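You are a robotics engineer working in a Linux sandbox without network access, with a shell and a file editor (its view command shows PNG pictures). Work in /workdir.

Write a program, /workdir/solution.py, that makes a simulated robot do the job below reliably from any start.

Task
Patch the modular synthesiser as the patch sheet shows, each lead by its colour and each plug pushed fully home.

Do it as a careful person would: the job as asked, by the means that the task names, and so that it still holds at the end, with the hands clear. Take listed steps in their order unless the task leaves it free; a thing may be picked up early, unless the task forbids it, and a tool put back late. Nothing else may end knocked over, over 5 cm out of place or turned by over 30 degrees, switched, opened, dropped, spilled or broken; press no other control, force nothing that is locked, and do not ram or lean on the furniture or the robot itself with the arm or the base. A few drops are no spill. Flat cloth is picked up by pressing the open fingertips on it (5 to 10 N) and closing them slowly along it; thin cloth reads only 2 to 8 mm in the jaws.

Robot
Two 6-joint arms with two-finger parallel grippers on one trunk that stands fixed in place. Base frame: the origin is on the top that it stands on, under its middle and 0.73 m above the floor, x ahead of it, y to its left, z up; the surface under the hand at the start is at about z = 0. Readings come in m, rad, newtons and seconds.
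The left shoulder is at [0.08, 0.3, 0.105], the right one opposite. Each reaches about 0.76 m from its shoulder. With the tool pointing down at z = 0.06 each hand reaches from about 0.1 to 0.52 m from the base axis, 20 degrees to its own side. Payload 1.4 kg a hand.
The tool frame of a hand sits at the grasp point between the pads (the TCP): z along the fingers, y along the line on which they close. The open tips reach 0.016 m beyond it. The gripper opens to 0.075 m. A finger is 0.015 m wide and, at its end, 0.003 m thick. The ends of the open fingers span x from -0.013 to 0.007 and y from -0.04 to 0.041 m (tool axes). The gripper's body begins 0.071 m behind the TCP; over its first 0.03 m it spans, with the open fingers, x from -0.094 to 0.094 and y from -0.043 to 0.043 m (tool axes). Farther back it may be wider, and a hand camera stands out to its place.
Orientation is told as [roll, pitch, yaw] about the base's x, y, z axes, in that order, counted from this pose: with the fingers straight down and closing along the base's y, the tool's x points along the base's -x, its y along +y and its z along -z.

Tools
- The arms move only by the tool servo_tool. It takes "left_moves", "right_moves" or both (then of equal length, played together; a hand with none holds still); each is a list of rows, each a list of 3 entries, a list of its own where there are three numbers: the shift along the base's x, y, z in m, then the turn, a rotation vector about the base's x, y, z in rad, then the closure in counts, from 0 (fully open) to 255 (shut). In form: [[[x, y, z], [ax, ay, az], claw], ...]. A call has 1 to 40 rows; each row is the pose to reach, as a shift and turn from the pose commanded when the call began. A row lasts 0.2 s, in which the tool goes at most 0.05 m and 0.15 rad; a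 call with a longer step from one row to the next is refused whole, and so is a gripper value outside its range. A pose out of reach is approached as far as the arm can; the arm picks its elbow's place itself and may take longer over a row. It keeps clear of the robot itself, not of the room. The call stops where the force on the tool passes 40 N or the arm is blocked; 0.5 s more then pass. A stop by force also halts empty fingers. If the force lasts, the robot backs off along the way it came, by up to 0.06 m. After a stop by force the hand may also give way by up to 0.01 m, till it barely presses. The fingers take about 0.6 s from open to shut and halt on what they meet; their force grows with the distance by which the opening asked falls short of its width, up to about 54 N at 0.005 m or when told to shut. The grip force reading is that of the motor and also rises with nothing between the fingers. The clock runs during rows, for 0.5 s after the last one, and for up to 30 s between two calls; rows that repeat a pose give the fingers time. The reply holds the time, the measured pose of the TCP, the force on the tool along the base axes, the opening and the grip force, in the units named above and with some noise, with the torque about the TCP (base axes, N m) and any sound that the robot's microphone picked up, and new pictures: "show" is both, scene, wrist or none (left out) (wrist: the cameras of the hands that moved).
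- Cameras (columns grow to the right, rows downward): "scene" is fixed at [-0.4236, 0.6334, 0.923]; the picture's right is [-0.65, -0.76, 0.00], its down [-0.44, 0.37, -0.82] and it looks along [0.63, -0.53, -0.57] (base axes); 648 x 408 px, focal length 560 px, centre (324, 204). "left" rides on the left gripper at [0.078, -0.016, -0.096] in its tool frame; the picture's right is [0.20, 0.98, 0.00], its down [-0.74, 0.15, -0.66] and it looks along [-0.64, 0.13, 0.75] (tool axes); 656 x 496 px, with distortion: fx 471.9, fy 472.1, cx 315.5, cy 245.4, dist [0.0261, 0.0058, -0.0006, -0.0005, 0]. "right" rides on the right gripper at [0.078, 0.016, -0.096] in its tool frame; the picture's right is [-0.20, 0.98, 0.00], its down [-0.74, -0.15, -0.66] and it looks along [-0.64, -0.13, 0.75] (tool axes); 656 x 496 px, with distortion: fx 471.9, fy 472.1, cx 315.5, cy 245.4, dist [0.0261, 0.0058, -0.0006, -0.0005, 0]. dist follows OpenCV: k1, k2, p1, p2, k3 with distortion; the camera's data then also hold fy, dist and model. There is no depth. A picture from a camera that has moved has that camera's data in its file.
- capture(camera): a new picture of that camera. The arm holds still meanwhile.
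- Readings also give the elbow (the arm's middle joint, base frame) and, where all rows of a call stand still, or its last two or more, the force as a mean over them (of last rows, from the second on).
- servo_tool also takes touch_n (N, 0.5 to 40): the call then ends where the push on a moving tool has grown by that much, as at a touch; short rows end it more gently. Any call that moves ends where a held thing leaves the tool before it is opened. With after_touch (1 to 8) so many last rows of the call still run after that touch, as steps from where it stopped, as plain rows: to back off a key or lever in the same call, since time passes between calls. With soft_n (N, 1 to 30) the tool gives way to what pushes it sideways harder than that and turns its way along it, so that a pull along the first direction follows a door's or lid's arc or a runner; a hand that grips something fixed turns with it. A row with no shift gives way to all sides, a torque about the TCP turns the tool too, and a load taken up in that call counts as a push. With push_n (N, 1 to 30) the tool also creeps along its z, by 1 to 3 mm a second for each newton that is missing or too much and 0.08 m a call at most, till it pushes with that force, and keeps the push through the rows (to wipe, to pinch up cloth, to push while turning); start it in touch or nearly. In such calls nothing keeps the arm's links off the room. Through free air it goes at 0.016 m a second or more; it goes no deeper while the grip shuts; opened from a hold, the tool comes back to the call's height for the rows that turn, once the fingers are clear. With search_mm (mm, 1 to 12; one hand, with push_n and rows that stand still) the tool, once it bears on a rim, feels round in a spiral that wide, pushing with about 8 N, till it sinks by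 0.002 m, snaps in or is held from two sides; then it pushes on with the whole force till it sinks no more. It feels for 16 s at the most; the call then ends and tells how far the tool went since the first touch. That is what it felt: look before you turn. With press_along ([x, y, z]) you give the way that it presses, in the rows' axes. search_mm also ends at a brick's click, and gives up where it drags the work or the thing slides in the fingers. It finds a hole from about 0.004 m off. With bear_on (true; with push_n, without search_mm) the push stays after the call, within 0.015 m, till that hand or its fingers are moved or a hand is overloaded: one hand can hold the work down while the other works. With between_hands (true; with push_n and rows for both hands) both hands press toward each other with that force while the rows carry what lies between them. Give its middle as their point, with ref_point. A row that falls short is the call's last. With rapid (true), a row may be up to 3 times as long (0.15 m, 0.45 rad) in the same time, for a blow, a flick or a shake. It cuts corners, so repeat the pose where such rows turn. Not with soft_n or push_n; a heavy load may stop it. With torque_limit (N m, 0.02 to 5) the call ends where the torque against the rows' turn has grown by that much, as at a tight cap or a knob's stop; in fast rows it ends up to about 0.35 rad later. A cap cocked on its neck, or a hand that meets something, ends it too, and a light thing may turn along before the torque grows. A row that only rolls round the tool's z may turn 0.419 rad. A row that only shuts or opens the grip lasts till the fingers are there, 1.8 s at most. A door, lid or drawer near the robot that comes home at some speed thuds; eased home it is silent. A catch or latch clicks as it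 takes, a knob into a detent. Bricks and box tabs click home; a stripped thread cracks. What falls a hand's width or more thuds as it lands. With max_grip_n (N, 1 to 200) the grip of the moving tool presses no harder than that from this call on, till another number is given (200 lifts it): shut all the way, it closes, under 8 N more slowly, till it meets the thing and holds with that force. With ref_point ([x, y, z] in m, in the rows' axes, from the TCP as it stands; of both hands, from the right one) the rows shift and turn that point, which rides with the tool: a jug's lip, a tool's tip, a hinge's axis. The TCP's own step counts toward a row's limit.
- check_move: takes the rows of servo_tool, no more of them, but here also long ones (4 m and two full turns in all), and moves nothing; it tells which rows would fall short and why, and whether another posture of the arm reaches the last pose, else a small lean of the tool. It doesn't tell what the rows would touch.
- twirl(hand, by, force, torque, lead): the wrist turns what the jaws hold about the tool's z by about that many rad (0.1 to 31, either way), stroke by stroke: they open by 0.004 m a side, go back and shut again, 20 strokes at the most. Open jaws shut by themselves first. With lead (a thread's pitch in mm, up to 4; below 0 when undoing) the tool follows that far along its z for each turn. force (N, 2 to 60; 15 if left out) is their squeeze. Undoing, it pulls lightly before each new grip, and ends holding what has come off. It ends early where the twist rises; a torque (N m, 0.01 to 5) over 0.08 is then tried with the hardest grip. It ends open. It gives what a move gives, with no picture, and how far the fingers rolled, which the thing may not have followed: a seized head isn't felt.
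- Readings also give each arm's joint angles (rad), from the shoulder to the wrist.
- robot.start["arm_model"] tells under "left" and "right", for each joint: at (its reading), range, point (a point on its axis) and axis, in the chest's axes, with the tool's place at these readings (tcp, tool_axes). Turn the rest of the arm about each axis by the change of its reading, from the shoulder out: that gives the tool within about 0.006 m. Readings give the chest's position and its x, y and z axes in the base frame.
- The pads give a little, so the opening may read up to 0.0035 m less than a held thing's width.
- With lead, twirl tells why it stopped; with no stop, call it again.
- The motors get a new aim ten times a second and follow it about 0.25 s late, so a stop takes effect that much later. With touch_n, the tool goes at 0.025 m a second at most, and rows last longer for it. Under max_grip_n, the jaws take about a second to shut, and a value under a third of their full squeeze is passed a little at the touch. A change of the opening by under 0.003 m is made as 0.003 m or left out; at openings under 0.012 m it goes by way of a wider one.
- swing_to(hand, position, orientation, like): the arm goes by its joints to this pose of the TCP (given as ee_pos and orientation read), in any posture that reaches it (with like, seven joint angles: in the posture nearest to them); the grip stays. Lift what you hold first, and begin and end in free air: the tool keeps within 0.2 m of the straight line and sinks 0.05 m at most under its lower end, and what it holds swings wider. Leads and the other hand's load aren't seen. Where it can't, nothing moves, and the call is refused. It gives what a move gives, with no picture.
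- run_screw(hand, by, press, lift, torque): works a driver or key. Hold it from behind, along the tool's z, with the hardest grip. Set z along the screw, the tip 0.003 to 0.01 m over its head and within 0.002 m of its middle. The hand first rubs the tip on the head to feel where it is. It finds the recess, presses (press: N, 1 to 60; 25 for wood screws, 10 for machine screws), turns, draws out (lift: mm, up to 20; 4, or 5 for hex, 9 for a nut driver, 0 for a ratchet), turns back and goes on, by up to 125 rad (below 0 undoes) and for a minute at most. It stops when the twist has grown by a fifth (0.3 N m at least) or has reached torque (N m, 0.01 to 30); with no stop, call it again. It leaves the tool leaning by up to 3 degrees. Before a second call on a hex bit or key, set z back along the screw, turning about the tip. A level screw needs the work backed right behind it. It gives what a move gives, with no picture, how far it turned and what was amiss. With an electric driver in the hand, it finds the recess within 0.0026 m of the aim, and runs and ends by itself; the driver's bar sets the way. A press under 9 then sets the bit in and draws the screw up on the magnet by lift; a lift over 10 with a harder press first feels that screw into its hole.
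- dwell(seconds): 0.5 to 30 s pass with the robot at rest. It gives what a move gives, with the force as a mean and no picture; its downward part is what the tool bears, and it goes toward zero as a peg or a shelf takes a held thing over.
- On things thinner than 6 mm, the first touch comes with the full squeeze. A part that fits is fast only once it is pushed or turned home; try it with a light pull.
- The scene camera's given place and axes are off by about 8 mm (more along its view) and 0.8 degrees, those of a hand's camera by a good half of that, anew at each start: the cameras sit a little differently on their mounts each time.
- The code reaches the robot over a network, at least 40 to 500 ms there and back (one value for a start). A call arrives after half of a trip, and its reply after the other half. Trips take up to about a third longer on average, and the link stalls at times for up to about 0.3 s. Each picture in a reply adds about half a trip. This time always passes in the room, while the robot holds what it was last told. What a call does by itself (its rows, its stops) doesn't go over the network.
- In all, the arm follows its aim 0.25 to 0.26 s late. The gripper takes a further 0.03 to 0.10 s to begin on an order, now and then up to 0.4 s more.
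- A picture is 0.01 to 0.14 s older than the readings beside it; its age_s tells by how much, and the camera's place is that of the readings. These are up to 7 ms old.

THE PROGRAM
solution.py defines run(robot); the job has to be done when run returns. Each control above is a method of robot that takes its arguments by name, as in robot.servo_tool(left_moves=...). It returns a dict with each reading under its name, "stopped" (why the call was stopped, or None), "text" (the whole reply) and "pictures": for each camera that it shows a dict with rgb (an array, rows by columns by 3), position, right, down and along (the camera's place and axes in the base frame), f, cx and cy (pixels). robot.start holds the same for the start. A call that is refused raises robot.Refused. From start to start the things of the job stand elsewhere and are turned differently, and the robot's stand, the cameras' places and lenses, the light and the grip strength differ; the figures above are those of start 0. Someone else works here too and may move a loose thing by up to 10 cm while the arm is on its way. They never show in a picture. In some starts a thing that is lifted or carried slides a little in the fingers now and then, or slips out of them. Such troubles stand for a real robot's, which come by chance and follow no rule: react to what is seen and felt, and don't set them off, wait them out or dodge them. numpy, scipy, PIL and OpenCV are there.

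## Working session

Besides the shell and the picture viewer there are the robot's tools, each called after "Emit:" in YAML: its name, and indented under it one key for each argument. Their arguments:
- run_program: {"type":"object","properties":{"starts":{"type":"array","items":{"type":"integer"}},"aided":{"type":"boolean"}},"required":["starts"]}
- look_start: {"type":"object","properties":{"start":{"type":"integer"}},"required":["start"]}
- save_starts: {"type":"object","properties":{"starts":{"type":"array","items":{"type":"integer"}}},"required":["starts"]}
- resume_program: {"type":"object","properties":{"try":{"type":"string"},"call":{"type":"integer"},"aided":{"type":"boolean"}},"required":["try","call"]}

Start 0 reads:
t: 0.0
left_ee_pos: [0.3965, 0.2954, 0.118]
left_orientation: [-0.007, 0.018, 0.002]
left_contact_force: [0.0, -1.3, 0.3]
left_wrist_torque: [-0.03, -0.02, 0.0]
left_opening: 0.075
left_gripper_force: 0.1
left_joint angles: [0.009, 0.443, 0.0, 1.312, 1.403, 1.564, 0.01]
left_elbow: [0.1929, 0.2991, 0.3439]
right_ee_pos: [0.3959, -0.296, 0.124]
right_orientation: [0.005, 0.033, 0.0]
right_contact_force: [1.4, 0.2, 0.1]
right_wrist_torque: [0.0, 0.02, 0.0]
right_opening: 0.075
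right_gripper_force: 0.1
right_joint angles: [0.009, 0.457, 0.0, 1.272, 1.445, 1.566, 0.009]
right_elbow: [0.1959, -0.2991, 0.3418]
chest position: [-0.0001, -0.0, 0.105]
chest axes: [[1.0, 0.0, 0.0], [0.0, 1.0, 0.0], [0.0, 0.0, 1.0]]
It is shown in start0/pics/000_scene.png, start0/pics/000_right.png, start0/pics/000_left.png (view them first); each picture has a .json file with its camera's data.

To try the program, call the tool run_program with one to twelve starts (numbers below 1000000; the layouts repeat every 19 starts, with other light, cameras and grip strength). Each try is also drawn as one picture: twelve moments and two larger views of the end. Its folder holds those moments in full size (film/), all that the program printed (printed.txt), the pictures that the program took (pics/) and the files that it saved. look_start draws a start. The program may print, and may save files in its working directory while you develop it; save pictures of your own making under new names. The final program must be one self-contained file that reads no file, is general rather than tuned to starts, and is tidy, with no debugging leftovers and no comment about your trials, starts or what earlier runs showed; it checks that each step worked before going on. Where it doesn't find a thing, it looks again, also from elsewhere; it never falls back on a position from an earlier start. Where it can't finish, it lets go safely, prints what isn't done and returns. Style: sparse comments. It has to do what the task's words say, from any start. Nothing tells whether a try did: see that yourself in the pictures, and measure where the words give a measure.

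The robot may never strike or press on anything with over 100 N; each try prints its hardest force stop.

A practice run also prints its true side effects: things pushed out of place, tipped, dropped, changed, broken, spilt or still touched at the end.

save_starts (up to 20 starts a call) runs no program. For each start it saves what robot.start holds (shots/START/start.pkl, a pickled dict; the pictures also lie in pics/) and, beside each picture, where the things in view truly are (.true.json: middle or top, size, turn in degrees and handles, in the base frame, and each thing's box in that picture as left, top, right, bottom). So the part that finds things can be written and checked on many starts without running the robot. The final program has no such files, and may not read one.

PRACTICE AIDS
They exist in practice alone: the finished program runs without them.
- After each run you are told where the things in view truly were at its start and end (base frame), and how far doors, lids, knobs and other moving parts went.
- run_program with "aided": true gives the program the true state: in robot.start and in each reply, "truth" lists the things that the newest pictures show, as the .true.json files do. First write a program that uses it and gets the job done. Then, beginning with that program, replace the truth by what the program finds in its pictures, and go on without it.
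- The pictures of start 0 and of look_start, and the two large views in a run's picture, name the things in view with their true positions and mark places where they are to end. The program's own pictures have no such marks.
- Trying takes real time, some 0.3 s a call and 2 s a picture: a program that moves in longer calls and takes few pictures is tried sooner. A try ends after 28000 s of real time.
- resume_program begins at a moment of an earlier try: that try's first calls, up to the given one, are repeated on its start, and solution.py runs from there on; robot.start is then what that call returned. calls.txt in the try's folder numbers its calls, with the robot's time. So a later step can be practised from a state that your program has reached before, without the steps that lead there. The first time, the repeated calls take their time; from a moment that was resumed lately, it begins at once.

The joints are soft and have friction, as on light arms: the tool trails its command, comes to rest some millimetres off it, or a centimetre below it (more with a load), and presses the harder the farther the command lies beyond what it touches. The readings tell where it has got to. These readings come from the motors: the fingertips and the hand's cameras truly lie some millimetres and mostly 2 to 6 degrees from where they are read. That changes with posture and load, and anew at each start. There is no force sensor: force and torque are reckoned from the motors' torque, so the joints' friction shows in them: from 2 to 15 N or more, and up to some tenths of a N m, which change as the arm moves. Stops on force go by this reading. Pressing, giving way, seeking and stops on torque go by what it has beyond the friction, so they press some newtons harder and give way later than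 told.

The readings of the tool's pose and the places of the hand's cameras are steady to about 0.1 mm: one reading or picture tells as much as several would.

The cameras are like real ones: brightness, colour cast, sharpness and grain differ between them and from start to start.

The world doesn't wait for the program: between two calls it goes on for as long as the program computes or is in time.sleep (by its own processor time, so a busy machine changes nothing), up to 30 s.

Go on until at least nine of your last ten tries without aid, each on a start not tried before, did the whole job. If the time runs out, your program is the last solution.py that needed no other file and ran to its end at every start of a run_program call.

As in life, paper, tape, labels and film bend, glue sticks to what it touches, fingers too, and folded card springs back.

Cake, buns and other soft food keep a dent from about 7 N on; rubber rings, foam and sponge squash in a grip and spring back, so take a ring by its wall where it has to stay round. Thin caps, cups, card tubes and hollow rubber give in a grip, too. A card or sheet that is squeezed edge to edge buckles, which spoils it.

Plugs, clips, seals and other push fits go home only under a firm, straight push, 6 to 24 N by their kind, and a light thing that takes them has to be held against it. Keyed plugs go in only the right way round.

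```bash
cd /workdir; ls -laR . | head -50; cat start0/pics/*.json; nproc; free -g; python3 -c "import cv2, scipy, numpy; print(cv2.__version__, scipy.__version__, numpy.__version__)"
```

```text
.:
total 16
drwxr-xr-x  4 agent agent 4096 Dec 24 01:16 .
drwxr-xr-x 22 root  root  4096 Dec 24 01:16 ..
drwxr-xr-x  2 agent agent 4096 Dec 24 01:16 pics
drwxr-xr-x  3 agent agent 4096 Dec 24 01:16 start0

./pics:
total 8
drwxr-xr-x 2 agent agent 4096 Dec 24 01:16 .
drwxr-xr-x 4 agent agent 4096 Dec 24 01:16 ..

./start0:
total 12
drwxr-xr-x 3 agent agent 4096 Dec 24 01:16 .
drwxr-xr-x 4 agent agent 4096 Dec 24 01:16 ..
drwxr-xr-x 2 agent agent 4096 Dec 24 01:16 pics

./start0/pics:
total 1300
drwxr-xr-x 2 agent agent   4096 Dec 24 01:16 .
drwxr-xr-x 3 agent agent   4096 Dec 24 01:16 ..
-rw-r--r-- 1 agent agent    277 Jan  1  1970 000_left.json
-rw-r--r-- 1 agent agent 460133 Jan  1  1970 000_left.png
-rw-r--r-- 1 agent agent    280 Jan  1  1970 000_right.json
-rw-r--r-- 1 agent agent 366730 Jan  1  1970 000_right.png
-rw-r--r-- 1 agent agent    198 Jan  1  1970 000_scene.json
-rw-r--r-- 1 agent agent 476226 Jan  1  1970 000_scene.png
{"position": [0.3209, 0.2806, 0.2169], "right": [-0.2044, 0.9789, -0.0039], "down": [0.7515, 0.1595, 0.6402], "along": [0.6273, 0.1279, -0.7682], "f": 471.9, "cx": 315.5, "cy": 245.4, "fy": 472.1, "dist": [0.0261, 0.0058, -0.0006, -0.0005, 0], "model": "radial", "age_s": 0.03}{"position": [0.3202, -0.2794, 0.2225], "right": [0.2028, 0.9792, -0.0023], "down": [0.7614, -0.1562, 0.6292], "along": [0.6158, -0.1293, -0.7772], "f": 471.9, "cx": 315.5, "cy": 245.4, "fy": 472.1, "dist": [0.0261, 0.0058, -0.0006, -0.0005, 0], "model": "radial", "age_s": 0.037}{"position": [-0.4236, 0.6334, 0.923], "right": [-0.6458, -0.7635, 0.0], "down": [-0.4381, 0.3705,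 -0.819], "along": [0.6253, -0.5289, -0.5737], "f": 560.5, "cx": 324.0, "cy": 204.0, "age_s": 0.051}2
               total        used        free      shared  buff/cache   available
Mem:               3           0           3           0           0           3
Swap:              0           0           0
4.12.0 1.16.1 2.3.5
```

View /workdir/start0/pics/000_scene.png

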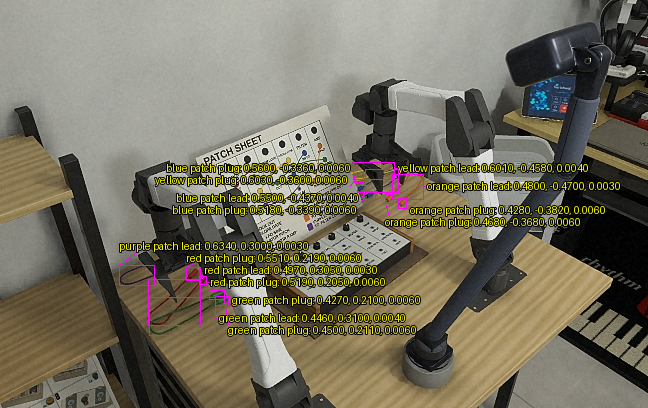

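View /workdir/start0/pics/000_right.png

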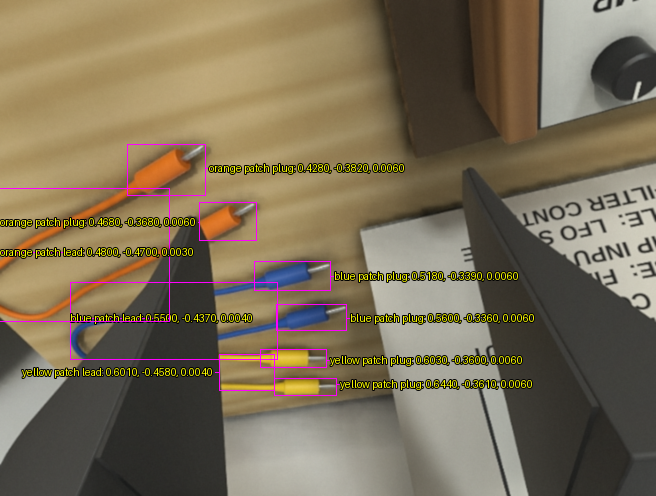

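View /workdir/start0/pics/000_left.png

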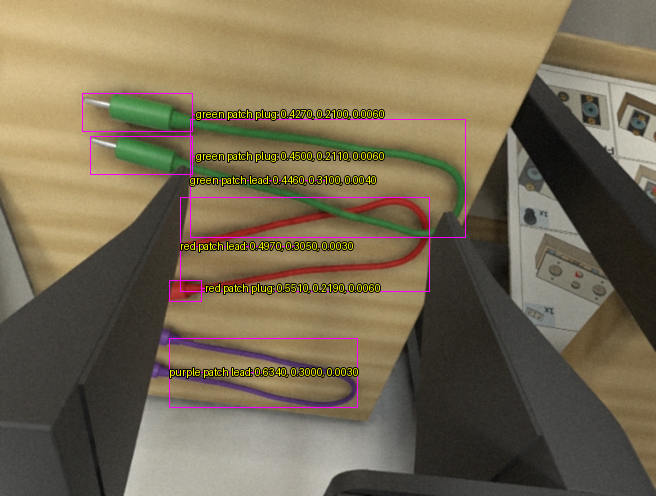

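Emit:
save_starts:
  starts: [0,1,2,3,4,5,6,7,8,9,10,11,12,13,14,15,16,17,18]

```text
shots/0: start.pkl, pics/000_scene.true.json, pics/000_right.true.json, pics/000_left.true.json
shots/1: start.pkl, pics/000_scene.true.json, pics/000_right.true.json, pics/000_left.true.json
shots/2: start.pkl, pics/000_scene.true.json, pics/000_right.true.json, pics/000_left.true.json
shots/3: start.pkl, pics/000_scene.true.json, pics/000_right.true.json, pics/000_left.true.json
shots/4: start.pkl, pics/000_scene.true.json, pics/000_right.true.json, pics/000_left.true.json
shots/5: start.pkl, pics/000_scene.true.json, pics/000_right.true.json, pics/000_left.true.json
shots/6: start.pkl, pics/000_scene.true.json, pics/000_right.true.json, pics/000_left.true.json
shots/7: start.pkl, pics/000_scene.true.json, pics/000_right.true.json, pics/000_left.true.json
shots/8: start.pkl, pics/000_scene.true.json, pics/000_right.true.json, pics/000_left.true.json
shots/9: start.pkl, pics/000_scene.true.json, pics/000_right.true.json, pics/000_left.true.json
shots/10: start.pkl, pics/000_scene.true.json, pics/000_right.true.json, pics/000_left.true.json
shots/11: start.pkl, pics/000_scene.true.json, pics/000_right.true.json, pics/000_left.true.json
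shots/12: start.pkl, pics/000_scene.true.json, pics/000_right.true.json, pics/000_left.true.json
shots/13: start.pkl, pics/000_scene.true.json, pics/000_right.true.json, pics/000_left.true.json
shots/14: start.pkl, pics/000_scene.true.json, pics/000_right.true.json, pics/000_left.true.json
shots/15: start.pkl, pics/000_scene.true.json, pics/000_right.true.json, pics/000_left.true.json
shots/16: start.pkl, pics/000_scene.true.json, pics/000_right.true.json, pics/000_left.true.json
shots/17: start.pkl, pics/000_scene.true.json, pics/000_right.true.json, pics/000_left.true.json
shots/18: start.pkl, pics/000_scene.true.json, pics/000_right.true.json, pics/000_left.true.json
```

Emit:
look_start:
  start: 1

```text
t: 0.0
left_ee_pos: [0.3975, 0.2953, 0.1078]
left_orientation: [-0.009, 0.002, 0.0]
left_contact_force: [0.3, -0.2, -0.5]
left_wrist_torque: [0.03, -0.01, -0.02]
left_opening: 0.0749
left_gripper_force: 0.1
left_joint angles: [0.009, 0.429, 0.0, 1.37, 1.344, 1.562, 0.009]
left_elbow: [0.19, 0.299, 0.3454]
right_ee_pos: [0.3974, -0.296, 0.1208]
right_orientation: [0.007, 0.028, -0.002]
right_contact_force: [-0.4, 0.1, -0.4]
right_wrist_torque: [-0.02, 0.0, -0.01]
right_opening: 0.0749
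right_gripper_force: 0.0
right_joint angles: [0.007, 0.457, 0.0, 1.285, 1.429, 1.564, 0.009]
right_elbow: [0.1959, -0.2989, 0.342]
chest position: [-0.0, -0.0, 0.1051]
chest axes: [[1.0, 0.0, 0.0], [0.0, 1.0, 0.0], [0.0, 0.0, 1.0]]
pictures: runs/002_start1/pics/000_scene.png, runs/002_start1/pics/000_right.png, runs/002_start1/pics/000_left.png
```

```bash
cd /workdir; ls shots/0 shots/0/pics; cat shots/0/pics/000_scene.true.json; echo; python3 -c "
import pickle
d=pickle.load(open('shots/0/start.pkl','rb'))
for k,v in d.items():
    if k=='pictures':
        for c,p in v.items(): print(c,{a:(b if a!='rgb' else b.shape) for a,b in p.items()})
    else: print(k,repr(v))
"
python3 -c "
from PIL import Image
ims=[Image.open(f'shots/{i}/pics/000_scene.png') for i in range(19)]
for k in range(0,19,6):
    W=Image.new('RGB',(648*2,408*3))
    for j,im in enumerate(ims[k:k+6]): W.paste(im,(648*(j%2),408*(j//2)))
    W.save(f'pics/m{k}.png')
"; which tesseract; fc-list | head -20; pip list 2>/dev/null
```

```text
shots/0:
pics
start.pkl

shots/0/pics:
000_left.json
000_left.png
000_left.true.json
000_right.json
000_right.png
000_right.true.json
000_scene.json
000_scene.png
000_scene.true.json
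{"time_s": 0.0, "things": [{"name": "red patch lead", "centre": [0.497, 0.305, 0.003], "corners": [[0.51, 0.227, 0.006], [0.543, 0.24, 0.006], [0.489, 0.369, 0.002], [0.455, 0.354, 0.002]], "top_z": 0.006, "box": [148, 279, 200, 325]}, {"name": "red patch plug", "centre": [0.519, 0.205, 0.006], "size": [0.012, 0.012, 0.05], "yaw": -158.0, "tilt": 90, "foot_top_z": [0.0, 0.012], "box": [199, 276, 206, 284]}, {"name": "red patch plug", "centre": [0.551, 0.219, 0.006], "size": [0.012, 0.012, 0.05], "yaw": -158.0, "tilt": 90, "foot_top_z": [0.0, 0.012], "box": [186, 267, 200, 280]}, {"name": "yellow patch lead", "centre": [0.601, -0.458, 0.004], "corners": [[0.606, -0.524, 0.002], [0.639, -0.383, 0.006], [0.597, -0.382, 0.007], [0.575, -0.516, 0.002]], "top_z": 0.008, "box": [353, 162, 394, 179]}, {"name": "yellow patch plug", "centre": [0.603, -0.36, 0.006], "size": [0.012, 0.012, 0.05], "yaw": 163.0, "tilt": 88, "foot_top_z": [-0.001, 0.014], "box": [354, 177, 363, 182]}, {"name": "yellow patch plug", "centre": [0.644, -0.361, 0.006], "size": [0.012, 0.012, 0.05], "yaw": 167.0, "tilt": 90, "foot_top_z": [0.0, 0.012]}, {"name": "blue patch lead", "centre": [0.55, -0.437, 0.004], "corners": [[0.538, -0.501, 0.005], [0.571, -0.499, 0.007], [0.563, -0.359, 0.006], [0.52, -0.362, 0.006]], "top_z": 0.007, "box": [365, 169, 398, 192]}, {"name": "blue patch plug", "centre": [0.518, -0.339, 0.006], "size": [0.012, 0.012, 0.05], "yaw": -174.0, "tilt": 90, "foot_top_z": [0.0, 0.012], "box": [363, 191, 375, 199]}, {"name": "blue patch plug", "centre": [0.56, -0.336, 0.006], "size": [0.012, 0.012, 0.05], "yaw": -173.0, "tilt": 90, "foot_top_z": [0.0, 0.012], "box": [357, 185, 365, 192]}, {"name": "green patch lead", "centre": [0.446, 0.31, 0.004], "corners": [[0.453, 0.233, 0.006], [0.467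, 0.372, 0.007], [0.435, 0.375, 0.003], [0.428, 0.233, 0.006]], "top_z": 0.007, "box": [149, 297, 215, 335]}, {"name": "green patch plug", "centre": [0.427, 0.21, 0.006], "size": [0.012, 0.012, 0.05], "yaw": 178.0, "tilt": 90, "foot_top_z": [-0.001, 0.013], "box": [215, 296, 228, 305]}, {"name": "green patch plug", "centre": [0.45, 0.211, 0.006], "size": [0.012, 0.012, 0.05], "yaw": 173.0, "tilt": 90, "foot_top_z": [-0.001, 0.013], "box": [209, 290, 224, 299]}, {"name": "orange patch lead", "centre": [0.48, -0.47, 0.003], "corners": [[0.487, -0.534, 0.002], [0.518, -0.523, 0.002], [0.475, -0.39, 0.006], [0.435, -0.403, 0.006]], "top_z": 0.006, "box": [392, 174, 423, 199]}, {"name": "orange patch plug", "centre": [0.428, -0.382, 0.006], "size": [0.012, 0.012, 0.05], "yaw": -161.0, "tilt": 90, "foot_top_z": [0.0, 0.012], "box": [398, 198, 406, 208]}, {"name": "orange patch plug", "centre": [0.468, -0.368, 0.006], "size": [0.012, 0.012, 0.05], "yaw": -161.0, "tilt": 90, "foot_top_z": [0.0, 0.012], "box": [385, 194, 393, 203]}, {"name": "purple patch lead", "centre": [0.634, 0.3, 0.003], "corners": [[0.639, 0.22, 0.006], [0.657, 0.357, 0.002], [0.629, 0.363, 0.002], [0.598, 0.228, 0.006]], "top_z": 0.006, "box": [119, 265, 154, 285]}]}
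stopped None
text 't: 0.0\nleft_ee_pos: [0.3965, 0.2954, 0.118]\nleft_orientation: [-0.007, 0.018, 0.002]\nleft_contact_force: [0.0, -1.3, 0.3]\nleft_wrist_torque: [-0.03, -0.02, 0.0]\nleft_opening: 0.075\nleft_gripper_force: 0.1\nleft_joint angles: [0.009, 0.443, 0.0, 1.312, 1.403, 1.564, 0.01]\nleft_elbow: [0.1929, 0.2991, 0.3439]\nright_ee_pos: [0.3959, -0.296, 0.124]\nright_orientation: [0.005, 0.033, 0.0]\nright_contact_force: [1.4, 0.2, 0.1]\nright_wrist_torque: [0.0, 0.02, 0.0]\nright_opening: 0.075\nright_gripper_force: 0.1\nright_joint angles: [0.009, 0.457, 0.0, 1.272, 1.445, 1.566, 0.009]\nright_elbow: [0.1959, -0.2991, 0.3418]\nchest position: [-0.0001, -0.0, 0.105]\nchest axes: [[1.0, 0.0, 0.0], [0.0, 1.0, 0.0], [0.0, 0.0, 1.0]]'
t 0.0
left_ee_pos [0.3965, 0.2954, 0.118]
left_orientation [-0.007, 0.018, 0.002]
left_contact_force [0.0, -1.3, 0.3]
left_wrist_torque [-0.03, -0.02, 0.0]
left_opening 0.075
left_gripper_force 0.1
left_joint angles [0.009, 0.443, 0.0, 1.312, 1.403, 1.564, 0.01]
left_elbow [0.1929, 0.2991, 0.3439]
right_ee_pos [0.3959, -0.296, 0.124]
right_orientation [0.005, 0.033, 0.0]
right_contact_force [1.4, 0.2, 0.1]
right_wrist_torque [0.0, 0.02, 0.0]
right_opening 0.075
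right_gripper_force 0.1
right_joint angles [0.009, 0.457, 0.0, 1.272, 1.445, 1.566, 0.009]
right_elbow [0.1959, -0.2991, 0.3418]
chest position [-0.0001, -0.0, 0.105]
chest axes [[1.0, 0.0, 0.0], [0.0, 1.0, 0.0], [0.0, 0.0, 1.0]]
scene {'position': array([-0.4236,  0.6334,  0.923 ]), 'right': array([-0.6458, -0.7635,  0.    ]), 'down': array([-0.4381,  0.3705, -0.819 ]), 'along': array([ 0.6253, -0.5289, -0.5737]), 'f': 560.5, 'cx': 324.0, 'cy': 204.0, 'age_s': 0.051, 'rgb': (408, 648, 3)}
right {'position': array([ 0.3202, -0.2794,  0.2225]), 'right': array([ 0.2028,  0.9792, -0.0023]), 'down': array([ 0.7614, -0.1562,  0.6292]), 'along': array([ 0.6158, -0.1293, -0.7772]), 'f': 471.9, 'cx': 315.5, 'cy': 245.4, 'fy': 472.1, 'dist': array([ 0.0261,  0.0058, -0.0006, -0.0005,  0.    ]), 'model': 'radial', 'age_s': 0.037, 'rgb': (496, 656, 3)}
left {'position': array([0.3209, 0.2806, 0.2169]), 'right': array([-0.2044,  0.9789, -0.0039]), 'down': array([0.7515, 0.1595, 0.6402]), 'along': array([ 0.6273,  0.1279, -0.7682]), 'f': 471.9, 'cx': 315.5, 'cy': 245.4, 'fy': 472.1, 'dist': array([ 0.0261,  0.0058, -0.0006, -0.0005,  0.    ]), 'model': 'radial', 'age_s': 0.03, 'rgb': (496, 656, 3)}
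arm_model {'left': {'at': [0.00873, 0.44279, 0.0, 1.31301, 1.40394, 1.56312, 0.01012], 'range': [[-2.58309, 3.01942], [-1.53589, 2.05949], [0.0, 0.0], [0.03491, 3.05433], [-1.53589, 1.53589], [0.03491, 3.10669], [-2.05949, 2.05949]], 'point': [[0.06, 0.3, -0.0409], [0.08, 0.2998, 0.0], [0.08, 0.2998, 0.0], [0.1931, 0.2988, 0.2386], [0.4449, 0.2966, 0.2525], [0.4831, 0.2963, 0.1778], [0.443, 0.2964, 0.1432]], 'axis': [[0.0, 0.0, -1.0], [0.0088, 1.0, 0.0], [0.0, 0.0, 0.0], [0.0088, 1.0, 0.0], [0.0088, 1.0, 0.0], [0.9998, -0.0088, -0.0182], [0.0182, 0.0075, 0.9998]], 'slides': [False, False, False, False, False, False, False], 'tcp': [0.3966, 0.2953, 0.0131], 'tool_axes': [[-0.9998, -0.0013, 0.0182], [-0.0014, 1.0, -0.0074], [-0.0182, -0.0075, -0.9998]]}, 'right': {'at': [0.00785, 0.45658, 0.0, 1.27252, 1.44566, 1.56486, 0.0082], 'range': [[-2.58309, 3.01942], [-1.53589, 2.05949], [0.0, 0.0], [0.03491, 3.05433], [-1.53589, 1.53589], [0.03491, 3.10669], [-2.05949, 2.05949]], 'point': [[0.06, -0.3, -0.0409], [0.08, -0.2998, 0.0], [0.08, -0.2998, 0.0], [0.1964, -0.2989, 0.237], [0.4478, -0.2969, 0.2576], [0.4848, -0.2967, 0.1823], [0.4441, -0.2968, 0.1484]], 'axis': [[0.0, 0.0, 1.0], [-0.0079, 1.0, 0.0], [0.0, 0.0, 0.0], [-0.0079, 1.0, 0.0], [-0.0079, 1.0, 0.0], [-0.9994, -0.0079, 0.0332], [-0.0333, 0.0057, -0.9994]], 'slides': [False, False, False, False, False, False, False], 'tcp': [0.3958, -0.296, 0.0189], 'tool_axes': [[-0.9994, 0.0003, 0.0333], [0.0004, 1.0, 0.0056], [-0.0333, 0.0057, -0.9994]]}}which: no tesseract in (/usr/local/sbin:/usr/local/bin:/usr/sbin:/usr/bin:/sbin:/bin)
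bash: fc-list: command not found
```

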